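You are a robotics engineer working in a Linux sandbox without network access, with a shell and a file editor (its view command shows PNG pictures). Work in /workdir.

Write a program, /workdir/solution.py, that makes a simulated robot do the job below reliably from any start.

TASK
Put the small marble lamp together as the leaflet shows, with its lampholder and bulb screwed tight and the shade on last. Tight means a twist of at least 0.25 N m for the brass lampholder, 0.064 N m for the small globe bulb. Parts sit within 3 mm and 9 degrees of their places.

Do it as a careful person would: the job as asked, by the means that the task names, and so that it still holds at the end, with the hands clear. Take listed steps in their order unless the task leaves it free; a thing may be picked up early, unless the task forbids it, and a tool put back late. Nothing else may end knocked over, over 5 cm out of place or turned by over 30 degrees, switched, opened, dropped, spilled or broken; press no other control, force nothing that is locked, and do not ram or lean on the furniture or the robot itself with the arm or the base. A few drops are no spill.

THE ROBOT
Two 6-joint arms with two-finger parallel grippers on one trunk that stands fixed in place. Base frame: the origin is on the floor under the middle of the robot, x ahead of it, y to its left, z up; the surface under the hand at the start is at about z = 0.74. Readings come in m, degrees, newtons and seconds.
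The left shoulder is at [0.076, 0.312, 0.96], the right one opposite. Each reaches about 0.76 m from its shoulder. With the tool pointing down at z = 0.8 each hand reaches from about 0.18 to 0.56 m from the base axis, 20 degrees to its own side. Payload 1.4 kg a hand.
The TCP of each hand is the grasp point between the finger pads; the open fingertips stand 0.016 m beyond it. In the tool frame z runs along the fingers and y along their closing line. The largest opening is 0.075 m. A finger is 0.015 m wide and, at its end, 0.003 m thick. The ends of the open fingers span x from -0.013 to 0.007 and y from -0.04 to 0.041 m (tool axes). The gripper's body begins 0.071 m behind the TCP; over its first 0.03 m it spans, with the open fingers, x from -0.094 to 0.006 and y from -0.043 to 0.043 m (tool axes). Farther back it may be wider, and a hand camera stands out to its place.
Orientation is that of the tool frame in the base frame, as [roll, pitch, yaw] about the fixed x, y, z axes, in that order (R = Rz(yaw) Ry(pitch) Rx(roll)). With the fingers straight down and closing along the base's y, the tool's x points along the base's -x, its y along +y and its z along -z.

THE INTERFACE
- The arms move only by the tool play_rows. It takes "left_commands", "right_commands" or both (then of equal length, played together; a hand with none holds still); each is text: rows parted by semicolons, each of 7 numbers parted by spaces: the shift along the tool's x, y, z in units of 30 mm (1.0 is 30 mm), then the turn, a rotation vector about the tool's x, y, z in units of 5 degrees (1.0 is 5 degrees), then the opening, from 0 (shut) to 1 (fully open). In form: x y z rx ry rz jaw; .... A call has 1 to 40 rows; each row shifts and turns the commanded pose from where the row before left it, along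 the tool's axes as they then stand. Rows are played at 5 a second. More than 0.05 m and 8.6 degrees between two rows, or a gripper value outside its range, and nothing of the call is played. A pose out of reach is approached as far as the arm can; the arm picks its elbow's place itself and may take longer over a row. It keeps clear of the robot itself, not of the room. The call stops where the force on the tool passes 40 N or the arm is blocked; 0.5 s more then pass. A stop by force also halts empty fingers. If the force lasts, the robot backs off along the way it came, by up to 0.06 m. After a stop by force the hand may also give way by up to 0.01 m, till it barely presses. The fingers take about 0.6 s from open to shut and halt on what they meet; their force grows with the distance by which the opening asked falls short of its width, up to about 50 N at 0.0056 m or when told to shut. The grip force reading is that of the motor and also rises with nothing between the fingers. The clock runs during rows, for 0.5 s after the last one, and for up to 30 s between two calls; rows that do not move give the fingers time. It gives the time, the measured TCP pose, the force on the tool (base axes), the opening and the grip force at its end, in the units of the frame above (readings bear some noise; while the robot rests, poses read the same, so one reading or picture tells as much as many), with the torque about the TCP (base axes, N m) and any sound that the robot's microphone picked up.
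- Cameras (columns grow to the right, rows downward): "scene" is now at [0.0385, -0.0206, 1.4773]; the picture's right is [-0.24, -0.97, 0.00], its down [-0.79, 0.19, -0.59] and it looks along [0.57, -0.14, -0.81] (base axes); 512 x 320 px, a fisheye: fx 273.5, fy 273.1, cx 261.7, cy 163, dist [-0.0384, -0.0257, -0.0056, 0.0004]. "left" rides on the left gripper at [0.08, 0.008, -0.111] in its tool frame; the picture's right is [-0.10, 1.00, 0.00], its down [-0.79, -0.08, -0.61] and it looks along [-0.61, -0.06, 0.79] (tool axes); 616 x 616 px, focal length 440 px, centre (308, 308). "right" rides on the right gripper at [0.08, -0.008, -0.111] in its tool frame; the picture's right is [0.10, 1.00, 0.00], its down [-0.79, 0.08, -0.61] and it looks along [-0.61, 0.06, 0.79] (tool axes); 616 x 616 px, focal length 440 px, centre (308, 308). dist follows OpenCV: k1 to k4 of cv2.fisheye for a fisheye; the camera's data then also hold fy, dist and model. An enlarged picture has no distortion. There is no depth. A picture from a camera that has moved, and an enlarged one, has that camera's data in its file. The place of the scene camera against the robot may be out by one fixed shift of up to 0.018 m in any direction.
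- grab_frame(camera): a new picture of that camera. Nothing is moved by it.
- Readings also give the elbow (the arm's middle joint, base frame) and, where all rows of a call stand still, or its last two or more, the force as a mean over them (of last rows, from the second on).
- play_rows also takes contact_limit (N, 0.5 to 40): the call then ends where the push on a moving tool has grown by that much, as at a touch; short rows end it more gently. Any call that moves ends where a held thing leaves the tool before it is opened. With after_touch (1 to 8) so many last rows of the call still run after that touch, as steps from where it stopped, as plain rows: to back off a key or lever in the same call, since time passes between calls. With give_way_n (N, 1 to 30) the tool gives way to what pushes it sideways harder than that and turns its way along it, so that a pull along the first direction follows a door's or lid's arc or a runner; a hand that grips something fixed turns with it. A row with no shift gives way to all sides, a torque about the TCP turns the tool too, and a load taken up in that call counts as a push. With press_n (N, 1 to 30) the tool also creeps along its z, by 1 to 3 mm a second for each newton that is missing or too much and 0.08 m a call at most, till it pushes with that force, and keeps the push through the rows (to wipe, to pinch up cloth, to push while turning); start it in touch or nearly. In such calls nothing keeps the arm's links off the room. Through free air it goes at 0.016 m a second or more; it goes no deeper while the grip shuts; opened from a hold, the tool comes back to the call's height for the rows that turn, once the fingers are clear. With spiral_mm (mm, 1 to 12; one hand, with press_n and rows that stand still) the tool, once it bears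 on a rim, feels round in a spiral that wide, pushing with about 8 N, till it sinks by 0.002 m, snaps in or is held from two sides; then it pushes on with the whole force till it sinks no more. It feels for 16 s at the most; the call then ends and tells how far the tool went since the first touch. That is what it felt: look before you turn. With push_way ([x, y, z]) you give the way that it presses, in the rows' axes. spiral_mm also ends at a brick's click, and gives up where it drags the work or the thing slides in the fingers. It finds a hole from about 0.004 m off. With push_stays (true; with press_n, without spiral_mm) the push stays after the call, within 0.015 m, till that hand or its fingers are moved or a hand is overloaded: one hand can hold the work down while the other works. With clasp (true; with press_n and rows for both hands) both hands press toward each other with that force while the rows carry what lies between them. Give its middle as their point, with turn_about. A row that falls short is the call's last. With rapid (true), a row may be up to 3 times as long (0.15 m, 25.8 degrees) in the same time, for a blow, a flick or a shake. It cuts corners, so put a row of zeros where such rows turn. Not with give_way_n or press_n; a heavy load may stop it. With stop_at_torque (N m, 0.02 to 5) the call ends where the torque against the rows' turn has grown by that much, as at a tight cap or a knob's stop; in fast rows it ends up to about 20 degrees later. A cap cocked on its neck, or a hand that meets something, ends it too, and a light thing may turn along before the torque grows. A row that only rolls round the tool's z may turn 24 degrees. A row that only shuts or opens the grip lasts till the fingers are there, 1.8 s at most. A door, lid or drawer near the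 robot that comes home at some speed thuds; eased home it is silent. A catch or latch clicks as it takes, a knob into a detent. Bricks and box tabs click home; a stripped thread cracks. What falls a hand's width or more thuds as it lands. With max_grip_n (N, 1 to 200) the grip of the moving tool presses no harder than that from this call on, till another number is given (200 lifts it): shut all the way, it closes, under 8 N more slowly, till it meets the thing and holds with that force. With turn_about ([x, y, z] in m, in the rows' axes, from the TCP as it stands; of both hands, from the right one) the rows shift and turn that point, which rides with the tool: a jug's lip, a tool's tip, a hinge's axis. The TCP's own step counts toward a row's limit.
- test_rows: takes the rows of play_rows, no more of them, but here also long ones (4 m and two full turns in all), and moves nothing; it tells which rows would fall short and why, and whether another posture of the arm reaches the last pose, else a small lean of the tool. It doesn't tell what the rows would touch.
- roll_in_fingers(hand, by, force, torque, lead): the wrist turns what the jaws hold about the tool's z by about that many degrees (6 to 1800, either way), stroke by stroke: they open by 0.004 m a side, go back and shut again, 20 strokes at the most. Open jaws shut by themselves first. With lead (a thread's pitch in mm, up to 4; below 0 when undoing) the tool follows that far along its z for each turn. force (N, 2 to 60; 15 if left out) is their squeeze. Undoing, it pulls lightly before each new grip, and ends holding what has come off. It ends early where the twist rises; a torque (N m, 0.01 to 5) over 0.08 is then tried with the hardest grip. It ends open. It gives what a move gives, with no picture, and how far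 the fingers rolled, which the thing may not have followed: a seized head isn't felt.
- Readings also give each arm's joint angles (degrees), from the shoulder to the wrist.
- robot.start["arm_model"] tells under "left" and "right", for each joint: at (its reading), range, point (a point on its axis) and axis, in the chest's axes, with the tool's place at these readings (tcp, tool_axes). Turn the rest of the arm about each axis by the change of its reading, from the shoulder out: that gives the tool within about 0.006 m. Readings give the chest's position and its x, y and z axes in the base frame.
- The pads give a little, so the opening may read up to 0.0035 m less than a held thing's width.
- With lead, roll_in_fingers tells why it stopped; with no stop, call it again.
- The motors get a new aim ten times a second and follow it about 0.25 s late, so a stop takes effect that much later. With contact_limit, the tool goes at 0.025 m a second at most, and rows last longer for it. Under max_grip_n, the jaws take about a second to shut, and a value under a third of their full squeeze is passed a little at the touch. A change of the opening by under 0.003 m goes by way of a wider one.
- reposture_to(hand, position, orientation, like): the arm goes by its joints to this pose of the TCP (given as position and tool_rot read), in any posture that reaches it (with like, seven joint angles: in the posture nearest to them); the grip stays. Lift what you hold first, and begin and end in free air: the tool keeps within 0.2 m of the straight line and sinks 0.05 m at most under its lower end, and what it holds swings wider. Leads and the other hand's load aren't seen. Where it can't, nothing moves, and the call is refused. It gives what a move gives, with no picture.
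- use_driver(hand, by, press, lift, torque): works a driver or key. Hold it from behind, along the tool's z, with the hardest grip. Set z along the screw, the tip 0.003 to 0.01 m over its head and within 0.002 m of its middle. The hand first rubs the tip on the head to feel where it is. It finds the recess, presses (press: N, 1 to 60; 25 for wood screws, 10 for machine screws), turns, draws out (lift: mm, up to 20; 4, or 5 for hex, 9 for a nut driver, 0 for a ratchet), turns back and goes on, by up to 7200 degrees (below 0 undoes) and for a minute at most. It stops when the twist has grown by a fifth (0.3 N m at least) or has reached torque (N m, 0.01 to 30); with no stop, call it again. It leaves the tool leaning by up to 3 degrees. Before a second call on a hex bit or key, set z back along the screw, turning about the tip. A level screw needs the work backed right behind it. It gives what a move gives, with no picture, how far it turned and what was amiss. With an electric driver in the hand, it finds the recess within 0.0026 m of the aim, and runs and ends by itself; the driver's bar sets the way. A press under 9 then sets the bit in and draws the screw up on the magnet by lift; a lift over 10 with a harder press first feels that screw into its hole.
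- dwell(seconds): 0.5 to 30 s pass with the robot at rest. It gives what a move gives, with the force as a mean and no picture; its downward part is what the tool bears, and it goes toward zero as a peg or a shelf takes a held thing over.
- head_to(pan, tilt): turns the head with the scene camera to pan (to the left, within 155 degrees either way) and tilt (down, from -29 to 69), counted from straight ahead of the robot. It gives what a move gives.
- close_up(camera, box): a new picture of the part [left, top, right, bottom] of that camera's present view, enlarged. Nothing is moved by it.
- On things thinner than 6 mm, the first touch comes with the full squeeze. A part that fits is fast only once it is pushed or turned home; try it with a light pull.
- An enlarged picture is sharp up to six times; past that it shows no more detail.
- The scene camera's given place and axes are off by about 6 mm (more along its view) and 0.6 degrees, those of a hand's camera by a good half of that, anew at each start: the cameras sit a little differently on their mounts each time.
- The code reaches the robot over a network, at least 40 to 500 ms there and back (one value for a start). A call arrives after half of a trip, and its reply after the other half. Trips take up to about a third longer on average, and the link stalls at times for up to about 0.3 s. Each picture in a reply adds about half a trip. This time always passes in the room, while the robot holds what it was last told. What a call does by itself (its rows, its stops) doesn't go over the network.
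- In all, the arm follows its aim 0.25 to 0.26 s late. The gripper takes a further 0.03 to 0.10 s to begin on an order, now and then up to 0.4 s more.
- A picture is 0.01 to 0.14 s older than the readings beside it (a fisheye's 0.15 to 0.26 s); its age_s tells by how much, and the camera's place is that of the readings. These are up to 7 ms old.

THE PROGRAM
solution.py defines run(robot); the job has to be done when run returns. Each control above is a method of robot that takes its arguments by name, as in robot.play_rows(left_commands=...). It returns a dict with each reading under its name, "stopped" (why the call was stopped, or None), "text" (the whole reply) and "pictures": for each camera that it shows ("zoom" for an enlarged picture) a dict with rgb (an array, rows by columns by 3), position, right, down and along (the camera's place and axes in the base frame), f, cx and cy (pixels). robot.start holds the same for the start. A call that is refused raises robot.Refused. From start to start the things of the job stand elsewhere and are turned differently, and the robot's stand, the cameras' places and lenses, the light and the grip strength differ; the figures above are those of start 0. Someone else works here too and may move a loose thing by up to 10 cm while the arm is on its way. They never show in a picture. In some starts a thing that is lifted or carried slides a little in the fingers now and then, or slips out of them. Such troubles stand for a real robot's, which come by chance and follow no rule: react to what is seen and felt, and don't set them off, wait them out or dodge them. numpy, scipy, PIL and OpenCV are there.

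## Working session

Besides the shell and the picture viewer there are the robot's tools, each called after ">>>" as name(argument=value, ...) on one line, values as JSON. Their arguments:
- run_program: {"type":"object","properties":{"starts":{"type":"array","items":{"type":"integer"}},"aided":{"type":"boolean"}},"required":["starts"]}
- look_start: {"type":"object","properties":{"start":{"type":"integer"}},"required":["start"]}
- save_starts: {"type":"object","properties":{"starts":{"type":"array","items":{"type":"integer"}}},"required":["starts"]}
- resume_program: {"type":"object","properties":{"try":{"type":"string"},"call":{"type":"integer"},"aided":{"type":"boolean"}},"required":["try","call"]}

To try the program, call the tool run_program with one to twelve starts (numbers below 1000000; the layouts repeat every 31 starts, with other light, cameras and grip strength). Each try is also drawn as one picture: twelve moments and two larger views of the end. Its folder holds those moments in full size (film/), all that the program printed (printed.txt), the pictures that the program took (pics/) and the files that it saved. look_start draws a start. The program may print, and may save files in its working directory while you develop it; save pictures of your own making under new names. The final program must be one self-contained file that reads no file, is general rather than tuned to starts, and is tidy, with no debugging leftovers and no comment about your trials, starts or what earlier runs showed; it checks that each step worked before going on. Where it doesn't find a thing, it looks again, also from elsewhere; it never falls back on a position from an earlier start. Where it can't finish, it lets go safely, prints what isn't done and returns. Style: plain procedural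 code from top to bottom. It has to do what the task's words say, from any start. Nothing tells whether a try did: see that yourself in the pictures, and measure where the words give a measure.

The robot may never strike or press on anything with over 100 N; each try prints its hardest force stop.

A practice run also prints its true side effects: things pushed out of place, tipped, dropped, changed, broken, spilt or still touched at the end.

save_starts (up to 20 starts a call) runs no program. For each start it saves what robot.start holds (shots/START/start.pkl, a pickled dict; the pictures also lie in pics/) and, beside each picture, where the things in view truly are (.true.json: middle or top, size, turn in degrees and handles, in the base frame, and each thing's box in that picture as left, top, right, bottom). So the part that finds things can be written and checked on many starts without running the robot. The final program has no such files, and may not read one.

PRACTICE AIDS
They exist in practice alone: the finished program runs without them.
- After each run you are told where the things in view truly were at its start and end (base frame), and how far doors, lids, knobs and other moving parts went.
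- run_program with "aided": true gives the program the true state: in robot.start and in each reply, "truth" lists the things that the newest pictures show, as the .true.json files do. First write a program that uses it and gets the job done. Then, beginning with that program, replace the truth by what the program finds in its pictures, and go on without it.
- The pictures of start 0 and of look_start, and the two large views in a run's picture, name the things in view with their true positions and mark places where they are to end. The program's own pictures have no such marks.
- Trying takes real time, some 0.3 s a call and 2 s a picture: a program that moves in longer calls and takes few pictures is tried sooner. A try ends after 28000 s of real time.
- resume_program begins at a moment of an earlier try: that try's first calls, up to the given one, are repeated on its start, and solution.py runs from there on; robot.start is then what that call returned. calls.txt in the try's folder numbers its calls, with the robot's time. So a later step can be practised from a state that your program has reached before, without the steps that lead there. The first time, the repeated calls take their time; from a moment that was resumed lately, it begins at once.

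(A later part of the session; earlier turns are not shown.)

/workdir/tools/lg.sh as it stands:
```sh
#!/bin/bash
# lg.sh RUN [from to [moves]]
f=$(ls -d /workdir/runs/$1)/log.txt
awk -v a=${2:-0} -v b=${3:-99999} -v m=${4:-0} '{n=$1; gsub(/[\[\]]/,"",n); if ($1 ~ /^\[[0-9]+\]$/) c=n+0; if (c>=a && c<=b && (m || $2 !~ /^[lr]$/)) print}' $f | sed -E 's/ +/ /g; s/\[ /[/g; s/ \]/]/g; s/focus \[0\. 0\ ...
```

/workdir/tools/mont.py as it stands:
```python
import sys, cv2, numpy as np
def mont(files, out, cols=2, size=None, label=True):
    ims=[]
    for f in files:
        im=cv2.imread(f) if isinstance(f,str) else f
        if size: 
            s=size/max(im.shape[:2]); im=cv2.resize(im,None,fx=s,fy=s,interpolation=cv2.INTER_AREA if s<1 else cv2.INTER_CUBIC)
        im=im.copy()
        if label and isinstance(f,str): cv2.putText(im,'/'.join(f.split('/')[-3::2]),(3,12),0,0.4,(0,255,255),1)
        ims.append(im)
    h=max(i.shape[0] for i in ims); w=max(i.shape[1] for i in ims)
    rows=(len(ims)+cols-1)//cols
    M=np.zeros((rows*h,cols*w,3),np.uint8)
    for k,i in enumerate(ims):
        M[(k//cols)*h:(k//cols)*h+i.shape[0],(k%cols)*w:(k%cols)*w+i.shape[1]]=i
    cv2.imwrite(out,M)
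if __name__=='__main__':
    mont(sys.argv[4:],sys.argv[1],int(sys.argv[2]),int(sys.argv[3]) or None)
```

```bash
cd /workdir; tools/lg.sh 047_start187 585 596 1 | cut -c1-200; echo; tools/lg.sh 047_start187 629 636 1 | cut -c1-200; echo;  tools/lg.sh 047_start187 403 414 1 | cut -c1-200; echo; tools/lg.sh 047_start196 74 85 1 | grep -v TRUE| cut -c1-200; python3 tools/mont.py v/a.png 3 520 runs/047_start187/o0596_look.jpg runs/047_start187/o0636_look.jpg runs/047_start187/o0414_look.jpg runs/047_start196/o008*_look.jpg runs/047_start187/o012[0-3]_look.jpg runs/047_start197/o028[0-4]_look.jpg
```

```text
[585] l t1236 n27 true [444.1 299.7 804.1] yaw 85.5 lag [0.3 0.4 -1.2 -0. 0.1 0.2] F [0.7 0.1 -1.] T [0.04 0.02 0.07] Tz 0.0 o 58.2 g 0.0 
[586] look left green True [green 0.94/127] tool [0.6 -0.4 -0.3 -0. 0.2 -0.] focus [0.2 -0.5 -0.1 0.] TRUE yaw 86.0 tilt 148 z [0.74 0.771] diff [-1.4 -0.3 0.4]
[588] look left green True [green 0.94/127] tool [0.2 -0.1 -0. 0. 0. 0.] focus [0.1 -0. -0.1 0.1] TRUE yaw 86.0 tilt 148 z [0.74 0.771] diff [-1.3 -0.3 0.4]
[589] l t1239 n1 true [444.2 298.3 793.1] yaw 85.4 lag [0.4 -0. 1.8 -0.1 0.1 0.1] F [-0.9 -0.4 1.3] T [-0.11 0.13 0.14] Tz -0.05 o 58.2 g 0.1 
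[590] l t1241 n1 true [444.1 299. 789.4] yaw 85.4 lag [0.5 0.3 0.7 -0.1 0.2 0.] F [-0.1 0.2 0.3] T [-0.1 0.11 0.05] Tz -0.01 o 58.2 g 0.1 
[591] l t1242 n1 true [445. 297.5 777.8] yaw 85.4 lag [1.4 -1.2 1.2 -0.3 -0.4 -0.1] F [-0.2 -0.3 0.5] T [-0.04 0.02 0.02] Tz -0.04 o 58.2 g 0.1 
[592] l t1243 n1 true [444. 299.5 770.2] yaw 84.9 lag [0.9 0.1 3.8 0.1 -0.2 -0.2] F [-1.1 0.5 2.2] T [-0.18 0.05 -0.26] Tz 0.0 o 58.2 g 0.0 
[593] l t1245 n1 true [444. 299.3 769.8] yaw 84.7 lag [0.8 0.3 5.8 1.1 -0.2 -0.] F [-2.7 -1.1 4.2] T [-0.02 0.1 0.01] Tz -0.02 o 58.2 g 0.1 
[594] l t1246 n1 true [444.1 299.2 769.7] yaw 84.7 lag [0.7 0.4 7.8 1.9 -0.3 0.1] F [-4. -2.4 5.9] T [0.12 0.13 0.17] Tz 0.08 o 58.2 g 0.0 
[595] l t1247 n1 true [444.1 299.3 769.4] yaw 84.8 lag [0.6 0.8 9.5 2.5 -0.3 0.2] F [-5.1 -3.2 7.4] T [0.18 0.16 0.28] Tz 0.12 o 58.2 g 0.1 
[596] look left green True [green 0.95/116] tool [0.2 -0.7 1.4 0.1 -0.2 -0.] focus [0. 1.1 -0.1 0.2] TRUE yaw 86.0 tilt 148 z [0.74 0.771] diff [-1.3 0.7 0.3]
[596] TROUBLE the left hand touches something [assemble fit_part take settle]
[596] attempt: the left hand touches something

[630] look left green True [green 0.98/59 green 0.96/125] tool [0.1 -0.2 0. -0. 0. 0.] focus [0.1 -0.2 -0. 0.1] TRUE yaw 86.0 tilt 148 z [0.74 0.771] diff [-0.3 1.1 -0.7]
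[631] l t1326 n1 true [446.7 302.1 793.6] yaw 86.2 lag [1.4 -0.8 1.6 0.1 -0.2 -0.1] F [-0.4 -0.6 0.8] T [0.07 0.05 0.07] Tz 0.06 o 58.0 g 0.0 
[632] l t1327 n1 true [444.6 302.8 790.8] yaw 86.4 lag [1.4 -0.4 1.3 0.1 -0.3 -0.2] F [-0. 0. 0.4] T [0.02 -0.02 -0.06] Tz 0.02 o 58.0 g 0.1 
[633] l t1328 n1 true [442.9 302.7 779.] yaw 86.4 lag [-0.2 -0.5 1.6 0.1 -0.3 -0.2] F [-1.2 -0.1 1.6] T [-0.02 -0.06 -0.1] Tz -0.05 o 58.0 g 0.0 
[634] l t1330 n1 true [443.1 302.9 770.9] yaw 86.4 lag [-0.9 -0.2 4.2 0.3 -0.1 -0.3] F [-3.7 -0.4 5.1] T [-0.09 0.03 -0.11] Tz 0.06 o 58.0 g 0.0 
[635] l t1331 n1 true [443.1 302.7 770.7] yaw 86.4 lag [-1.7 -0.3 6.6 0.4 0.1 -0.2] F [-6.2 -1. 8.5] T [-0.14 0.12 -0.06] Tz -0.03 o 58.0 g 0.1 
[636] look left green True [green 0.89/18 green 0.94/128] tool [0.5 -0.1 0.5 0.2 -0.1 0.1] focus [-0. 0.4 0. -0.5] TRUE yaw 86.0 tilt 148 z [0.74 0.771] diff [-0.3 1.5 -0.7]
[636] TROUBLE the left hand touches something [assemble fit_part take settle]
[636] attempt: the left hand touches something

[403] look left band True [band 0.77/118] tool [0.5 -0.5 -1. -0.3 0.4 -0.1] focus [-0.6 0.6 -0. -0.2] TRUE yaw -87.0 tilt 9 z [0.74 0.751] diff [-1.4 0.5 -0.9]
[405] look left band True [band 0.79/118] tool [0.1 0.1 0. -0. 0. 0.] focus [0.1 0.1 -0. -0.] TRUE yaw -87.0 tilt 9 z [0.74 0.751] diff [-1.3 0.6 -0.9]
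[406] l t855 n1 true [434.4 340.3 786.7] yaw 93.0 lag [1.8 -0.1 2. -0.3 -0.2 -0.1] F [0.2 0.5 0.6] T [-0.18 0.04 -0.12] Tz -0.04 o 59.9 g 0.1 
[407] l t856 n1 true [432.1 340.9 783.6] yaw 93.0 lag [0.7 0.2 1.6 -0.3 -0.2 -0.1] F [0. 0.5 0.5] T [-0.16 0.01 -0.08] Tz -0.04 o 59.9 g 0.0 
[408] l t858 n1 true [432.3 340.8 771.4] yaw 93.1 lag [0.3 0.4 1.4 -0.3 -0.1 0.1] F [-0. 0.4 0.5] T [-0.13 0.02 -0.04] Tz 0.02 o 59.9 g 0.1 
[409] l t859 n1 true [432.7 341.2 761.9] yaw 93.2 lag [0.4 1. 2.2 -0.2 0. 0.2] F [-0.1 0.5 1.] T [-0.18 0.06 0.02] Tz 0.05 o 59.9 g 0.0 
[410] look left band True [band 0.82/109] tool [0.2 -0.6 1.1 -0.2 0.3 -0.1] focus [-0.4 1.4 0.1 -0.] TRUE yaw -87.0 tilt 9 z [0.74 0.751] diff [-1.8 2. -0.8]
[411] l t861 n1 true [433.3 340.2 761.8] yaw 92.4 lag [1. -0.9 5.4 0. -0.1 -0.2] F [-0.9 -0.9 3.2] T [-0.12 0.03 0.02] Tz 0.05 o 60.1 g 0.5 
[412] l t862 n1 true [433.2 341.8 761.7] yaw 92.6 lag [1.4 -0.9 8.1 0.3 -0.1 -0.5] F [-1.3 -1.1 4.6] T [-0.16 0.04 -0.05] Tz 0.04 o 60.1 g 0.4 
[413] l t864 n1 true [433.2 341.9 761.5] yaw 92.5 lag [1.8 -0.9 10.1 0.5 -0.1 -0.8] F [-1.5 -1. 5.5] T [-0.22 0.01 -0.18] Tz 0.1 o 60.1 g 0.1 
[414] l t865 n1 true [433.2 341.9 761.3] yaw 92.6 lag [2.2 -1. 11.8 0.8 -0. -0.9] F [-1.8 -1.6 6.6] T [-0.18 0.05 -0.13] Tz 0.03 o 60.2 g 0.0 
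[414] TROUBLE the left hand touches something [assemble fit_part take settle]
[414] attempt: the left hand touches something

[74] survey [12.8 -1.7 1.1 0.6 0.1 0.]
[74] leaflet [733.1 -13.9 740.] yaw 5.3 lean 0.0 0.83 
[74] foot [403.5 -28.7 740.] yaw 0.4 lean 0.0 0.75 
[74] tray [487.4 248. 740.] yaw 0.5 lean 0.0 0.50 
[74] ring [351.7 -389.8 740.] yaw -0.2 lean 0.0 0.65 
[74] ==== step 1 band
[75] l t150 n24 true [454.3 372.5 799.6] yaw 0.0 lag [-1. -0.4 0.7 0.3 -0.2 -0.] F [-0.7 -0.6 0.8] T [0.14 -0.09 0.1] Tz 0.0 o 60.6 g 0.1 
[79] l t155 n2 true [456. 372.8 784.2] yaw 0.6 lag [0.2 -0.4 1. 0.1 -0.1 -0.2] F [-0.5 -0.1 0.7] T [0.02 -0.01 -0.02] Tz -0.06 o 60.6 g 0.0 
[80] l t156 n1 true [455.9 373.7 773.1] yaw 0.7 lag [0.8 0.4 1.8 -0. -0.2 -0.1] F [-0.8 0.3 1.3] T [-0.03 0.04 -0.05] Tz -0.01 o 60.6 g 0.1 
[81] l t157 n1 true [455.6 372.6 761.8] yaw 0.6 lag [1.1 -0.2 2.2 -0.2 -0.3 -0.2] F [-0.9 0.1 1.5] T [-0.03 0.04 -0.05] Tz -0.02 o 60.6 g 0.0 
[83] l t158 n1 true [455.5 372.6 761.8] yaw 0.6 lag [1.9 -0.4 5.2 -0.1 -0.4 -0.4] F [-2.5 -0.1 4.] T [0.05 0.15 -0.07] Tz 0.02 o 60.5 g 0.0 
[84] l t159 n1 true [455.4 372.9 761.6] yaw 0.6 lag [2.4 -0.3 7.6 0.1 -0.7 -0.5] F [-3.7 -0.4 5.7] T [0.15 0.13 0.] Tz 0.03 o 60.5 g 0.2 
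[85] l t160 n1 true [455.2 373.1 761.3] yaw 0.9 lag [2.7 -0.1 9.3 0.2 -0.9 -0.3] F [-4.6 -0.6 7.1] T [0.2 0.15 0.05] Tz 0.11 o 60.2 g 0.2 
[85] TROUBLE the left hand touches something [assemble fit_part take settle]
[85] attempt: the left hand touches something[ WARN:0@0.017] global loadsave.cpp:275 findDecoder imread_('runs/047_start187/o0414_look.jpg'): can't open/read file: check file path/integrity
Traceback (most recent call last):
  File "/workdir/tools/mont.py", line 18, in <module>
    mont(sys.argv[4:],sys.argv[1],int(sys.argv[2]),int(sys.argv[3]) or None)
    ~~~~^^^^^^^^^^^^^^^^^^^^^^^^^^^^^^^^^^^^^^^^^^^^^^^^^^^^^^^^^^^^^^^^^^^^
  File "/workdir/tools/mont.py", line 7, in mont
    s=size/max(im.shape[:2]); im=cv2.resize(im,None,fx=s,fy=s,interpolation=cv2.INTER_AREA if s<1 else cv2.INTER_CUBIC)
               ^^^^^^^^
AttributeError: 'NoneType' object has no attribute 'shape'
```

View /workdir/v/a.png

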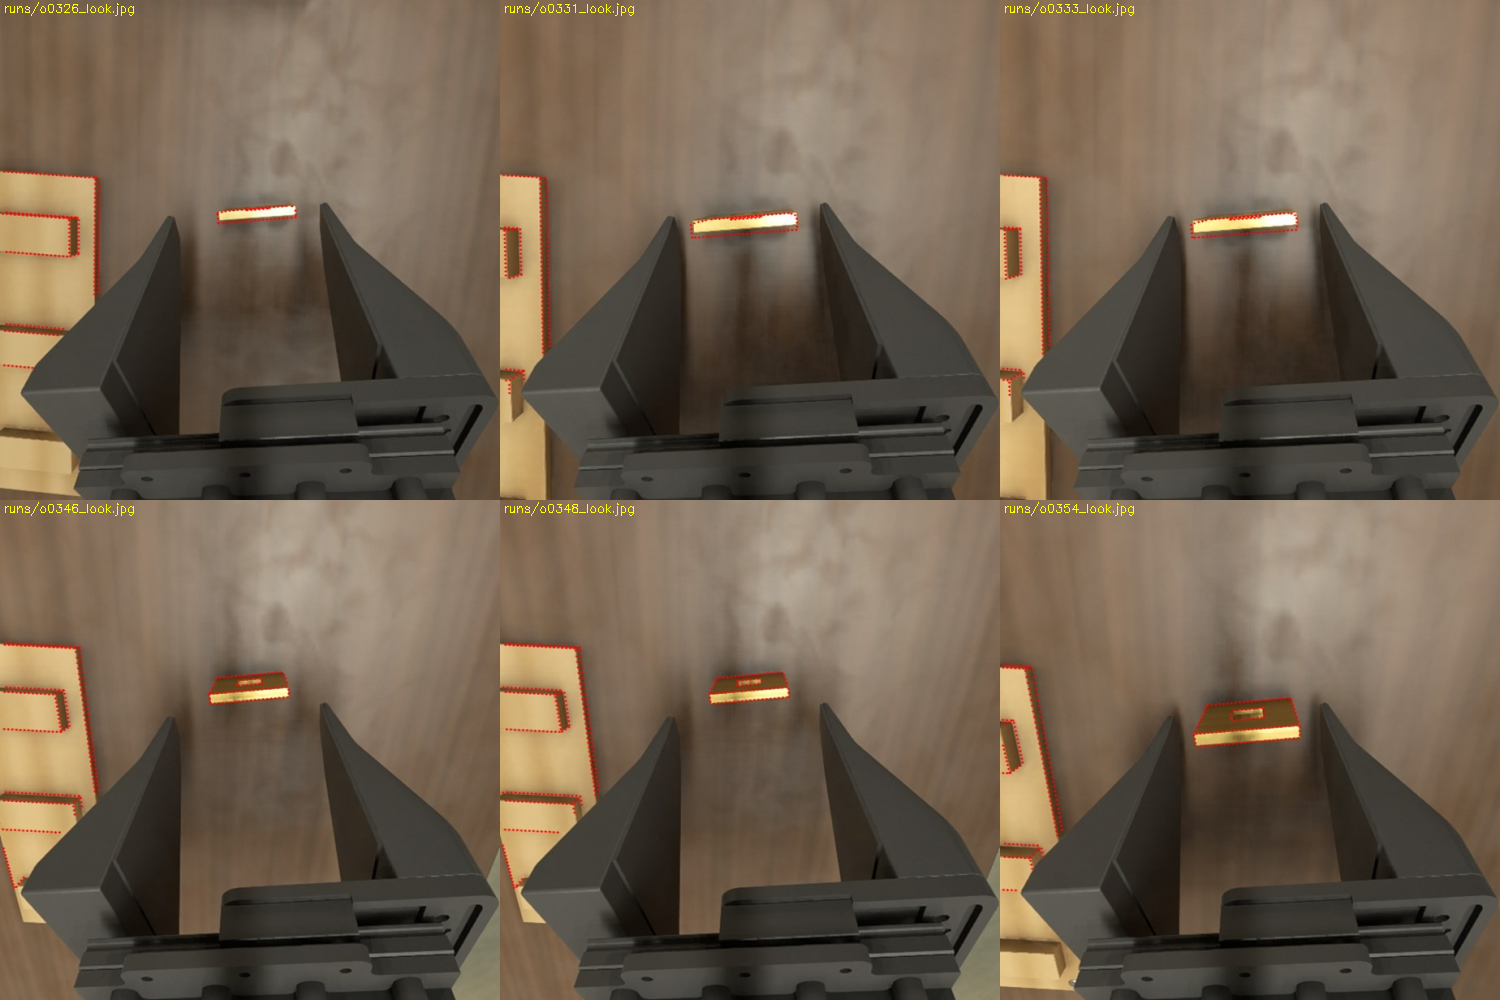

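```bash
cd /workdir; python3 tools/mont.py v/a.png 3 520 runs/047_start187/o0596_look.jpg runs/047_start187/o0636_look.jpg runs/047_start187/o0410_look.jpg runs/047_start196/o0082_look.jpg $(ls runs/047_start187/o01[12]*_look.jpg | tail -1) $(ls runs/047_start197/o02[78]*_look.jpg | tail -1); tools/lg.sh 047_start187 110 123 1 | cut -c1-200| tail -14; tools/lg.sh 047_start197 270 284 1 | cut -c1-200 | tail -14
```

```text
[111] ==== step 1 band
[112] r t262 n36 true [386. -112.8 797.5] yaw 70.5 lag [0.6 -0.4 1.5 0. -0.2 -0.2] F [-0.5 -0.5 1.1] T [-0.03 -0.04 -0.05] Tz -0.01 o 59.7 g 0.0 
[113] look right band True [band 0.58/26 band 0.60/10 band 0.76/126] tool [1.2 -2. 0.6 0.3 -0.1 0.] focus [-0.4 -2.9 -0.1 -0.4] TRUE yaw -110.0 tilt 180 z [0.74 0.745] diff [-2. -3.8 0.4]
[115] look right band True [band 0.54/30 band 0.58/12 band 0.74/124] tool [0. -0.1 -0.1 0. 0. 0.] focus [-0.2 -0.5 0. 0.8] TRUE yaw -110.0 tilt 180 z [0.74 0.745] diff [-1.3 -1.7 -0.8]
[116] r t268 n2 true [385.9 -113.1 779.1] yaw 71.2 lag [0.7 -0. 1. -0.2 -0.3 -0.2] F [-0.5 0.3 0.5] T [-0.12 -0.08 -0.13] Tz -0.03 o 59.7 g 0.1 
[117] r t270 n1 true [386. -113.3 767.7] yaw 71.2 lag [0.8 -0.1 1.5 0. -0.1 -0.2] F [-0.4 -0.4 1.1] T [-0.04 -0.01 -0.03] Tz 0.0 o 59.7 g 0.1 
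[118] r t271 n1 true [385.1 -113.1 756.6] yaw 71.3 lag [0. 0.2 1.1 0.1 -0.1 -0.1] F [-0.5 -0.2 0.8] T [-0.04 -0.03 -0.04] Tz 0.01 o 59.7 g 0.1 
[119] look right band True [band 0.71/14 band 0.00/0 band 0.82/114] tool [-0.2 0.3 0.2 0.1 0. 0.1] focus [0.2 0.8 0.1 0.1] TRUE yaw -110.0 tilt 180 z [0.74 0.745] diff [-1.2 -0.9 -0.7]
[120] r t273 n1 true [384.7 -112.2 756.6] yaw 71.5 lag [-1.4 0.6 3. 0.2 0.1 0.2] F [-1.5 -0.9 2.7] T [-0.11 -0.06 -0.04] Tz -0.05 o 59.3 g 0.0 
[121] r t274 n1 true [385.2 -112.8 756.5] yaw 71.4 lag [-2.2 0.4 4.6 0.3 0.5 0.2] F [-2.4 -2. 4.7] T [-0.19 -0.01 0.01] Tz -0.07 o 59.4 g 0.0 
[122] r t276 n1 true [384.8 -111.6 756.1] yaw 71.1 lag [-3.1 1.4 5.5 0.7 0.6 0.1] F [-3. -1.5 5.2] T [-0.16 -0.1 -0.16] Tz -0.14 o 59.4 g 0.0 
[123] r t277 n1 true [384.9 -112.2 756.3] yaw 71.1 lag [-3.9 1.5 6.7 1. 0.8 -0.1] F [-3.6 -2. 6.3] T [-0.14 -0.12 -0.22] Tz -0.14 o 59.4 g 0.0 
[123] TROUBLE the right hand touches something [assemble fit_part take settle]
[123] attempt: the right hand touches something
[271] ==== step 1 band
[273] r t447 n43 true [283.4 -132.8 797.5] yaw 88.1 lag [0.3 0.7 0.9 0.2 0.1 0.1] F [-0.1 -0.2 0.7] T [-0.03 0.04 0.03] Tz -0.02 o 59.9 g 0.1 
[274] look right band True [band 0.87/31 band 0.00/0 band 0.91/119] tool [-2.6 -4.7 0. 0.3 -0.1 -0.1] focus [-2.7 -2. -0.1 -0.1] TRUE yaw -92.0 tilt 180 z [0.74 0.745] diff [-3.3 -2.8 0.4]
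[276] look right band True [band 0.87/31 band 0.00/0 band 0.76/119] tool [-0. 0.1 -0.1 0. -0. -0.] focus [0. -0.2 -0. -0.1] TRUE yaw -92.0 tilt 180 z [0.74 0.745] diff [-3.3 -3. 0.4]
[277] r t451 n2 true [280. -135.9 781.7] yaw 88.0 lag [-0.2 0.3 1. 0.3 -0.1 0.2] F [-0.3 -0.6 1.3] T [0.01 -0.03 0.04] Tz 0.03 o 59.9 g 0.1 
[278] r t452 n1 true [279.9 -135.2 770.1] yaw 88.1 lag [-0.5 0.8 1.4 0.3 -0.1 0.3] F [-0.5 -0.5 1.8] T [-0.05 -0.03 0.05] Tz 0.0 o 59.9 g 0.0 
[279] r t452 n1 true [279.6 -135.2 758.6] yaw 87.8 lag [-1.1 0.9 1. 0. -0.1 0.1] F [-0.7 0.9 0.5] T [-0.15 -0.13 -0.12] Tz 0.06 o 59.9 g 0.0 
[280] look right band True [band 0.66/32 band 0.00/0 band 0.92/114] tool [0.6 0.1 -0.7 0.1 -0.1 -0.1] focus [-0.2 0.5 -0.1 -0.] TRUE yaw -92.0 tilt 180 z [0.74 0.745] diff [-3.5 -2.4 0.3]
[281] r t454 n1 true [280.9 -135.9 757.4] yaw 87.5 lag [-0.5 0.1 2. -0.2 -0.2 -0.2] F [-1. -0.1 2.5] T [-0.21 -0.13 -0.14] Tz 0.07 o 59.9 g 0.2 
[282] r t454 n1 true [280.1 -135.2 757.6] yaw 87.8 lag [-0.6 0. 3.1 -0.3 -0.2 -0.2] F [-1.5 -0.3 3.8] T [-0.31 -0.18 -0.19] Tz 0.09 o 59.9 g 0.0 
[283] r t455 n1 true [280.2 -135.1 757.4] yaw 87.7 lag [-0.6 -0. 3.7 -0.3 -0. -0.4] F [-1.7 -0.9 5.] T [-0.33 -0.15 -0.17] Tz 0.2 o 59.9 g 0.1 
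[284] r t456 n1 true [280.3 -135.4 757.4] yaw 87.9 lag [-0.5 -0.5 4.4 0.4 0.3 -0.3] F [-1.4 -3.4 7.2] T [-0.07 -0.02 0.02] Tz -0.08 o 59.7 g 0.0 
[284] TROUBLE the right hand touches something [assemble fit_part take settle]
[284] attempt: the right hand touches something
```

View /workdir/v/a.png

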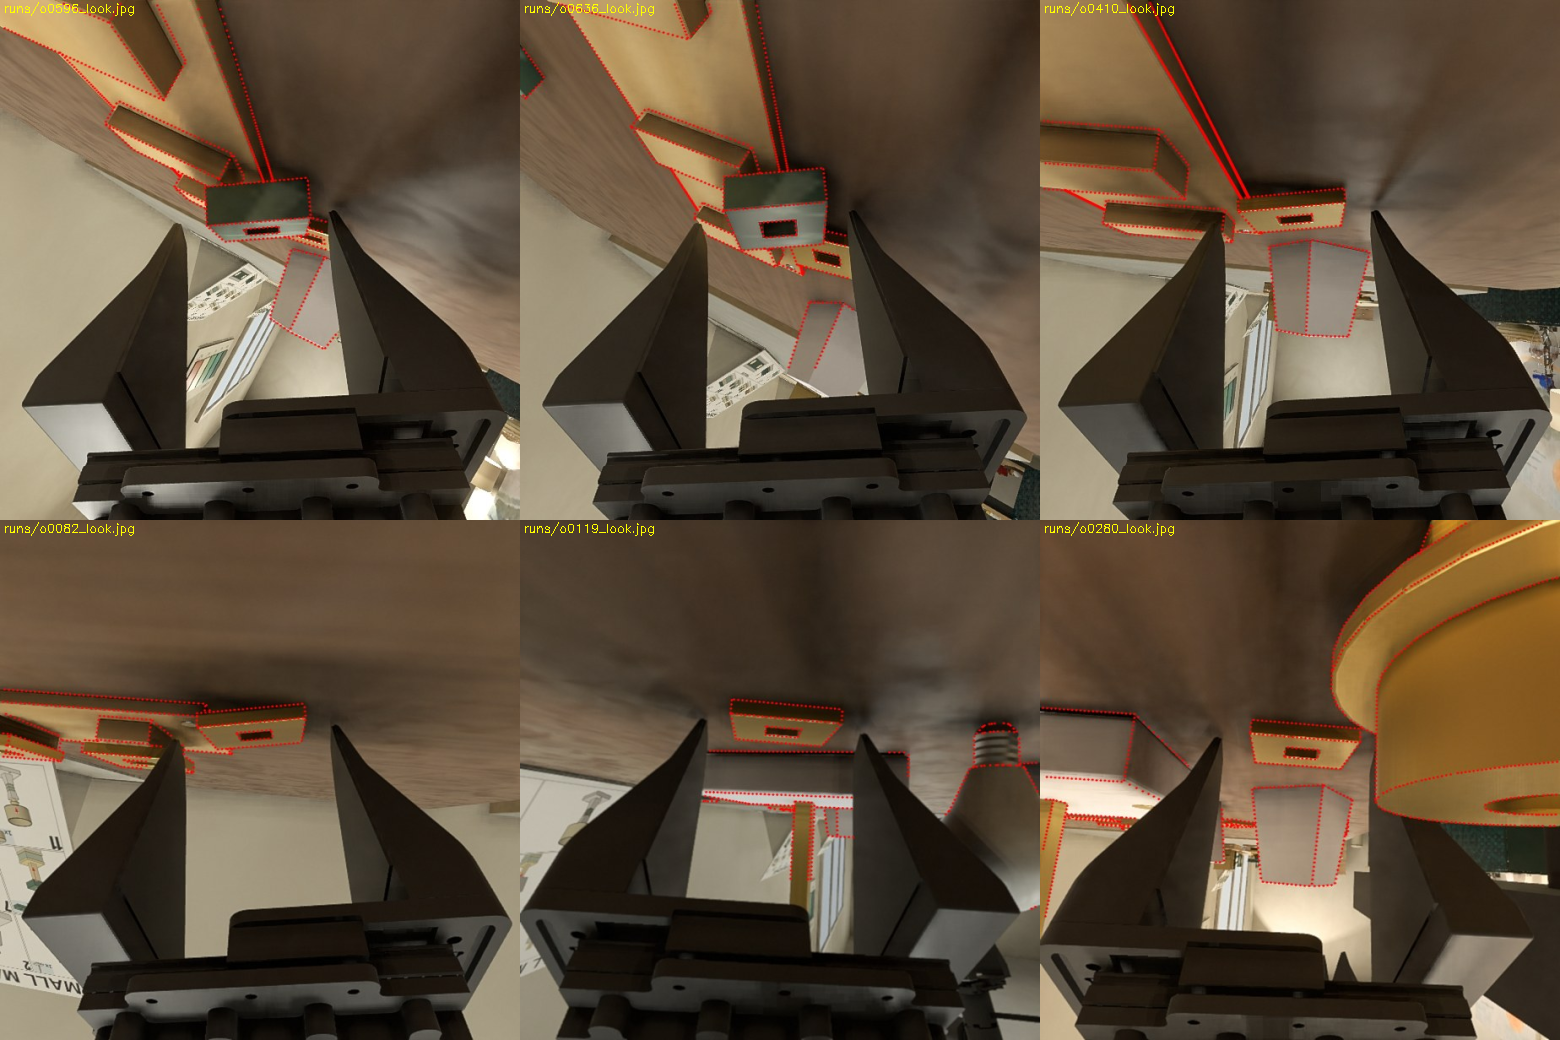

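```bash
cd /workdir; tools/lg.sh 047_start191 287 383 | grep -vE "\] (leaflet|foot|shade|holder|ring|taper|bulb|flared|green|spokes|survey|attempt)" | cut -c1-200; echo; tools/lg.sh 047_start194 42 112 | grep -vE "\] (leaflet|foot|shade|holder|ring|taper|bulb|flared|green|spokes|survey|attempt)" | cut -c1-200; ls runs/047_start191/o03[0-8]*look* runs/047_start194/o00[5-9]*look*
```

```text
[287] DROP band [447. 285.4 875.] yaw -0.4 lean 0.2 mode 0.01
[288] !! play_rows None heard: thud
[292] ** MOVED brass band [0.438 0.281 0.746] -76.0 9
[300] tray [490.2 197.9 740.] yaw 0.4 lean 0.0 0.40 
[300] band [491. 125.4 755.] yaw -4.8 lean 0.0 0.00 TRUE yaw -93.0 tilt 0 z [0.755 0.76] diff [1. 2.4 0.5]
[300] band [479. 176.1 753.] yaw -88.7 lean 25.0 0.68 TRUE yaw -90.0 tilt 17 z [0.746 0.762] diff [-0.9 3. 1.3]
[300] band [437. 283.1 745.] yaw 15.8 lean 0.0 0.49 TRUE yaw -76.0 tilt 9 z [0.74 0.752] diff [-1. 2.1 1.5]
[300] ==== step 1 band
[302] look left band True [band 0.31/66 band 0.54/119] tool [0.3 -1.4 0.2 0.1 0.2 -0.] focus [0.7 -0.7 0. 0.2] TRUE yaw -76.0 tilt 9 z [0.74 0.752] diff [-0.3 1.3 1.5]
[304] look left band True [band 0.33/65 band 0.53/119] tool [0.2 -0.3 0. 0. 0. 0.] focus [0.1 -0.3 0. 0.1] TRUE yaw -76.0 tilt 9 z [0.74 0.752] diff [-0.2 1. 1.5]
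[308] look left band False [band 0.36/31 band 0.42/109] tool [0. 0. 0. 0. 0. 0.] focus [-0. 0. 0. 0.] TRUE yaw -76.0 tilt 9 z [0.74 0.752] diff [-0.2 1. 1.5]
[310] look left band False [band 0.36/31 band 0.46/109] tool [-0. -0. 0. 0. 0. 0.] focus [-0. 0. 0. 0.] TRUE yaw -76.0 tilt 9 z [0.74 0.752] diff [-0.2 1. 1.5]
[310] TROUBLE the band isnt where it should be [assemble fit_part take check_look]
[321] tray [490.2 197.9 740.] yaw 0.4 lean 0.0 0.40 
[321] band [491. 125.4 755.] yaw -4.8 lean 0.0 0.00 TRUE yaw -93.0 tilt 0 z [0.755 0.76] diff [1. 2.4 0.5]
[321] band [479. 176.1 753.] yaw -88.7 lean 25.0 0.68 TRUE yaw -90.0 tilt 17 z [0.746 0.762] diff [-0.9 3. 1.3]
[321] band [437.8 282. 745.] yaw 16.0 lean 0.0 0.49 TRUE yaw -76.0 tilt 9 z [0.74 0.752] diff [-0.2 1. 1.5]
[321] ==== step 1 band
[323] look left band True [band 0.28/55 band 0.52/119] tool [0.4 -1.3 -0.2 0.1 0.1 0.] focus [-0.2 0.9 0. 0.3] TRUE yaw -76.0 tilt 9 z [0.74 0.752] diff [-0.4 1.9 1.5]
[324] TROUBLE the band lies askew [assemble fit_part take]
[334] tray [490.2 197.9 740.] yaw 0.4 lean 0.0 0.40 
[334] band [491. 125.4 755.] yaw -4.8 lean 0.0 0.00 TRUE yaw -93.0 tilt 0 z [0.755 0.76] diff [1. 2.4 0.5]
[334] band [479. 176.1 753.] yaw -88.7 lean 25.0 0.68 TRUE yaw -90.0 tilt 17 z [0.746 0.762] diff [-0.9 3. 1.3]
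[334] band [437.5 283. 743.1] yaw -166.2 lean 8.3 0.49 TRUE yaw -76.0 tilt 9 z [0.74 0.752] diff [-0.9 2. -0.4]
[347] ==== step 1 band
[350] look left band False [band 0.80/82 band 0.36/96] tool [-0. -0. -0. 0. 0. 0.] focus [-0. 0. 0. 0.] TRUE yaw -90.0 tilt 17 z [0.746 0.762] diff [-4.6 3.7 3.5]
[352] look left band False [band 0.82/82 band 0.36/96] tool [-0. -0. -0. 0. 0. 0.] focus [-0. 0. 0. 0.] TRUE yaw -90.0 tilt 17 z [0.746 0.762] diff [-4.6 3.7 3.5]
[354] look left band False [band 0.80/82 band 0.38/96] tool [-0. 0. 0. 0. 0. 0.] focus [-0. 0. 0. 0.] TRUE yaw -90.0 tilt 17 z [0.746 0.762] diff [-4.6 3.7 3.5]
[354] TROUBLE the band isnt where it should be [assemble fit_part take check_look]
[364] tray [490.2 197.9 740.] yaw 0.4 lean 0.0 0.40 
[364] band [489.2 123.6 755.] yaw -2.7 lean 0.0 0.00 TRUE yaw -93.0 tilt 0 z [0.755 0.76] diff [-0.8 0.6 0.5]
[364] band [479. 176.1 753.] yaw -88.6 lean 25.0 0.69 TRUE yaw -90.0 tilt 17 z [0.746 0.762] diff [-1. 3. 1.3]
[364] band [437. 283.1 745.] yaw 15.8 lean 0.0 0.51 TRUE yaw -76.0 tilt 9 z [0.74 0.752] diff [-1. 2.1 1.5]
[364] ==== step 1 band
[366] look left band False [band 0.83/53 band 0.35/51 band 0.42/119] tool [0. 0. 0. 0. 0. 0.] 
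[368] look left band False [band 0.83/53 band 0.35/51 band 0.42/119] tool [0. 0. 0. 0. 0. 0.] 
[370] look left band False [band 0.82/55 band 0.35/51 band 0.41/119] tool [0. -0. -0. 0. 0. 0.] 
[370] TROUBLE the band isnt where it should be [assemble fit_part take check_look]
[380] tray [490.2 197.9 740.] yaw 0.4 lean 0.0 0.40 
[380] band [489.2 123.6 755.] yaw -2.7 lean 0.0 0.00 TRUE yaw -93.0 tilt 0 z [0.755 0.76] diff [-0.8 0.6 0.5]
[380] band [479. 176.1 753.] yaw -88.6 lean 25.0 0.69 TRUE yaw -90.0 tilt 17 z [0.746 0.762] diff [-1. 3. 1.3]
[380] band [437. 283.1 745.] yaw 15.8 lean 0.0 0.51 TRUE yaw -76.0 tilt 9 z [0.74 0.752] diff [-1. 2.1 1.5]
[380] ==== step 1 band
[382] look left band True [band 0.30/53 band 0.53/119] tool [0.2 -1. -0. 0.1 0.1 0.] focus [0.5 -0. 0. 0.4] TRUE yaw -76.0 tilt 9 z [0.74 0.752] diff [-0.5 2.1 1.5]
[383] TROUBLE the band lies askew [assemble fit_part take]
[383] LOST band

[42] DROP band [545.2 274.9 890.8] yaw 0.4 lean 0.6 mode 0.38
[43] !! play_rows None heard: thud
[47] ** MOVED brass band [0.547 0.285 0.753] -90.0 15
[47] ** MOVED brass band [0.54 0.258 0.757] -95.0 25
[55] tray [542.4 245.9 740.] yaw 0.2 lean 0.0 0.39 
[55] band [544.9 175.5 755.] yaw -0.1 lean 0.0 0.00 TRUE yaw -90.0 tilt 0 z [0.755 0.76] diff [4.9 0.5 0.5]
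[55] band [547. 286.2 753.] yaw 178.4 lean 25.0 0.36 TRUE yaw -90.0 tilt 15 z [0.746 0.761] diff [-1.1 1.2 2.3]
[55] band [536.3 258.7 762.] yaw 1.2 lean 0.0 0.47 TRUE yaw -95.0 tilt 25 z [0.746 0.768] diff [-3.7 0.7 7.5]
[55] ==== step 1 band
[57] look left band False [band 0.84/68 band 0.21/103 band 0.33/113] tool [-0. 0. 0. 0. 0. 0.] 
[59] look left band False [band 0.84/68 band 0.23/100 band 0.31/113] tool [-0. 0. 0. 0. 0. 0.] 
[61] look left band False [band 0.84/68 band 0.22/102 band 0.33/113] tool [0. -0. 0. 0. 0. 0.] 
[61] TROUBLE the band isnt where it should be [assemble fit_part take check_look]
[71] tray [542.4 245.9 740.] yaw 0.2 lean 0.0 0.39 
[71] band [544.9 175.5 755.] yaw -0.1 lean 0.0 0.00 TRUE yaw -90.0 tilt 0 z [0.755 0.76] diff [4.9 0.5 0.5]
[71] band [547. 286.2 753.] yaw 178.4 lean 25.0 0.36 TRUE yaw -90.0 tilt 15 z [0.746 0.761] diff [-1.1 1.2 2.3]
[71] band [536.3 258.7 762.] yaw 1.2 lean 0.0 0.47 TRUE yaw -95.0 tilt 25 z [0.746 0.768] diff [-3.7 0.7 7.5]
[71] ==== step 1 band
[73] look left band False [band 0.88/106 band 0.29/103 band 0.24/117] tool [0. -0. -0. 0. 0. 0.] 
[75] look left band False [band 0.78/119 band 0.24/101 band 0.24/116] tool [0. -0. -0. 0. 0. 0.] 
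[77] look left band False [band 0.78/119 band 0.24/104 band 0.21/116] tool [-0. -0. -0. 0. 0. 0.] 
[77] TROUBLE the band isnt where it should be [assemble fit_part take check_look]
[87] tray [542.4 245.9 740.] yaw 0.2 lean 0.0 0.39 
[87] band [544.9 175.5 755.] yaw -0.1 lean 0.0 0.00 TRUE yaw -90.0 tilt 0 z [0.755 0.76] diff [4.9 0.5 0.5]
[87] band [547. 286.2 753.] yaw 178.4 lean 25.0 0.36 TRUE yaw -90.0 tilt 15 z [0.746 0.761] diff [-1.1 1.2 2.3]
[87] band [536.3 258.7 762.] yaw 1.2 lean 0.0 0.47 TRUE yaw -95.0 tilt 25 z [0.746 0.768] diff [-3.7 0.7 7.5]
[93] ==== step 1 band
[93] TROUBLE no hand can take the band [assemble fit_part take]
[103] tray [542.4 245.9 740.] yaw 0.2 lean 0.0 0.39 
[103] band [540.9 177.5 755.] yaw -0.2 lean 0.0 0.00 TRUE yaw -90.0 tilt 0 z [0.755 0.76] diff [0.9 2.5 0.5]
[103] band [541.8 249.3 755.] yaw 3.8 lean 0.0 0.00 TRUE yaw -95.0 tilt 25 z [0.746 0.768] diff [1.8 -8.7 0.5]
[103] band [547.2 284.1 753.] yaw -179.7 lean 25.0 0.57 TRUE yaw -90.0 tilt 15 z [0.746 0.761] diff [-0.9 -0.9 2.3]
[103] ==== step 1 band
[103] TROUBLE no hand can take the band [assemble fit_part take]
[112] tray [542.4 245.9 740.] yaw 0.2 lean 0.0 0.39 
[112] band [540.9 177.5 755.] yaw -0.2 lean 0.0 0.00 TRUE yaw -90.0 tilt 0 z [0.755 0.76] diff [0.9 2.5 0.5]
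[112] band [541.8 249.3 755.] yaw 3.8 lean 0.0 0.00 TRUE yaw -95.0 tilt 25 z [0.746 0.768] diff [1.8 -8.7 0.5]
[112] band [547.2 284.1 753.] yaw -179.7 lean 25.0 0.57 TRUE yaw -90.0 tilt 15 z [0.746 0.761] diff [-0.9 -0.9 2.3]
[112] ==== step 1 band
[112] TROUBLE no hand can take the band [assemble fit_part take]
[112] LOST band
runs/047_start191/o0302_look.jpg
runs/047_start191/o0304_look.jpg
runs/047_start191/o0308_look.jpg
runs/047_start191/o0310_look.jpg
runs/047_start191/o0323_look.jpg
runs/047_start191/o0350_look.jpg
runs/047_start191/o0352_look.jpg
runs/047_start191/o0354_look.jpg
runs/047_start191/o0366_look.jpg
runs/047_start191/o0368_look.jpg
runs/047_start191/o0370_look.jpg
runs/047_start191/o0382_look.jpg
runs/047_start194/o0057_look.jpg
runs/047_start194/o0059_look.jpg
runs/047_start194/o0061_look.jpg
runs/047_start194/o0073_look.jpg
runs/047_start194/o0075_look.jpg
runs/047_start194/o0077_look.jpg
```

```bash
cd /workdir; ls runs/047_start194/pics | sed -n 20,60p | tr '\n' ' '; ls runs/047_start194/*.pkl | tr '\n' ' '; sed -n 50,64p runs/047_start194/calls.txt | cut -c1-150; cat tools/ed.py; python3 tools/mont.py v/a.png 3 520 runs/047_start191/o0302_look.jpg runs/047_start191/o0350_look.jpg runs/047_start191/o0366_look.jpg runs/047_start194/o0057_look.jpg runs/047_start194/o0073_look.jpg runs/047_start191/o0185_look.jpg
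```

```text
012_zoom.png 013_zoom.json 013_zoom.png 014_zoom.json 014_zoom.png 018_right.json 018_right.png 020_right.json 020_right.png 023_right.json 023_right.png 025_right.json 025_right.png 031_left.json 031_left.png 034_left.json 034_left.png 036_left.json 036_left.png 039_left.json 039_left.png 041_left.json 041_left.png 046_left.json 046_left.png 059_scene.json 059_scene.png 060_zoom.json 060_zoom.png 061_zoom.json 061_zoom.png 062_zoom.json 062_zoom.png 063_zoom.json 063_zoom.png 064_zoom.json 064_zoom.png 065_zoom.json 065_zoom.png 066_zoom.json 066_zoom.png runs/047_start194/state_103_1.pkl runs/047_start194/state_103_trouble.pkl runs/047_start194/state_112_1.pkl runs/047_start194/state_112_trouble.pkl runs/047_start194/state_146_2.pkl runs/047_start194/state_236_2.pkl runs/047_start194/state_239_trouble.pkl runs/047_start194/state_249_2.pkl runs/047_start194/state_55_1.pkl runs/047_start194/state_61_trouble.pkl runs/047_start194/state_71_1.pkl runs/047_start194/state_77_trouble.pkl runs/047_start194/state_93_1.pkl runs/047_start194/state_93_trouble.pkl 50 98.1 s close_up
51 98.2 s close_up
52 98.2 s close_up
53 98.4 s close_up
54 101.8 s close_up
55 101.9 s close_up
56 109.0 s play_rows
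57 109.0 s grab_frame
58 109.6 s close_up
59 111.9 s grab_frame
60 113.2 s play_rows
61 113.3 s grab_frame
62 120.1 s play_rows
63 120.1 s grab_frame
64 120.2 s close_up
def sub(f,*pairs):
    f='/workdir/src/'+f;s=open(f).read()
    for a,b in zip(pairs[::2],pairs[1::2]):
        assert s.count(a)==1,(f,s.count(a),a)
        s=s.replace(a,b)
    open(f,'w').write(s)
def func(f,name,new):
    import re
    f='/workdir/src/'+f;s=open(f).read()
    m=re.search(r'^def '+name+r'\(.*?(?=^\S|\Z)',s,re.S|re.M) if 0 else re.search(r'^def '+name+r'\(.*\n(?:(?:[ \t].*)?\n)*',s,re.M)
    assert m,name
    s=s[:m.start()]+(new.strip('\n')+'\n\n\n' if new else '')+s[m.end():]
    open(f,'w').write(s.rstrip('\n')+'\n')
```

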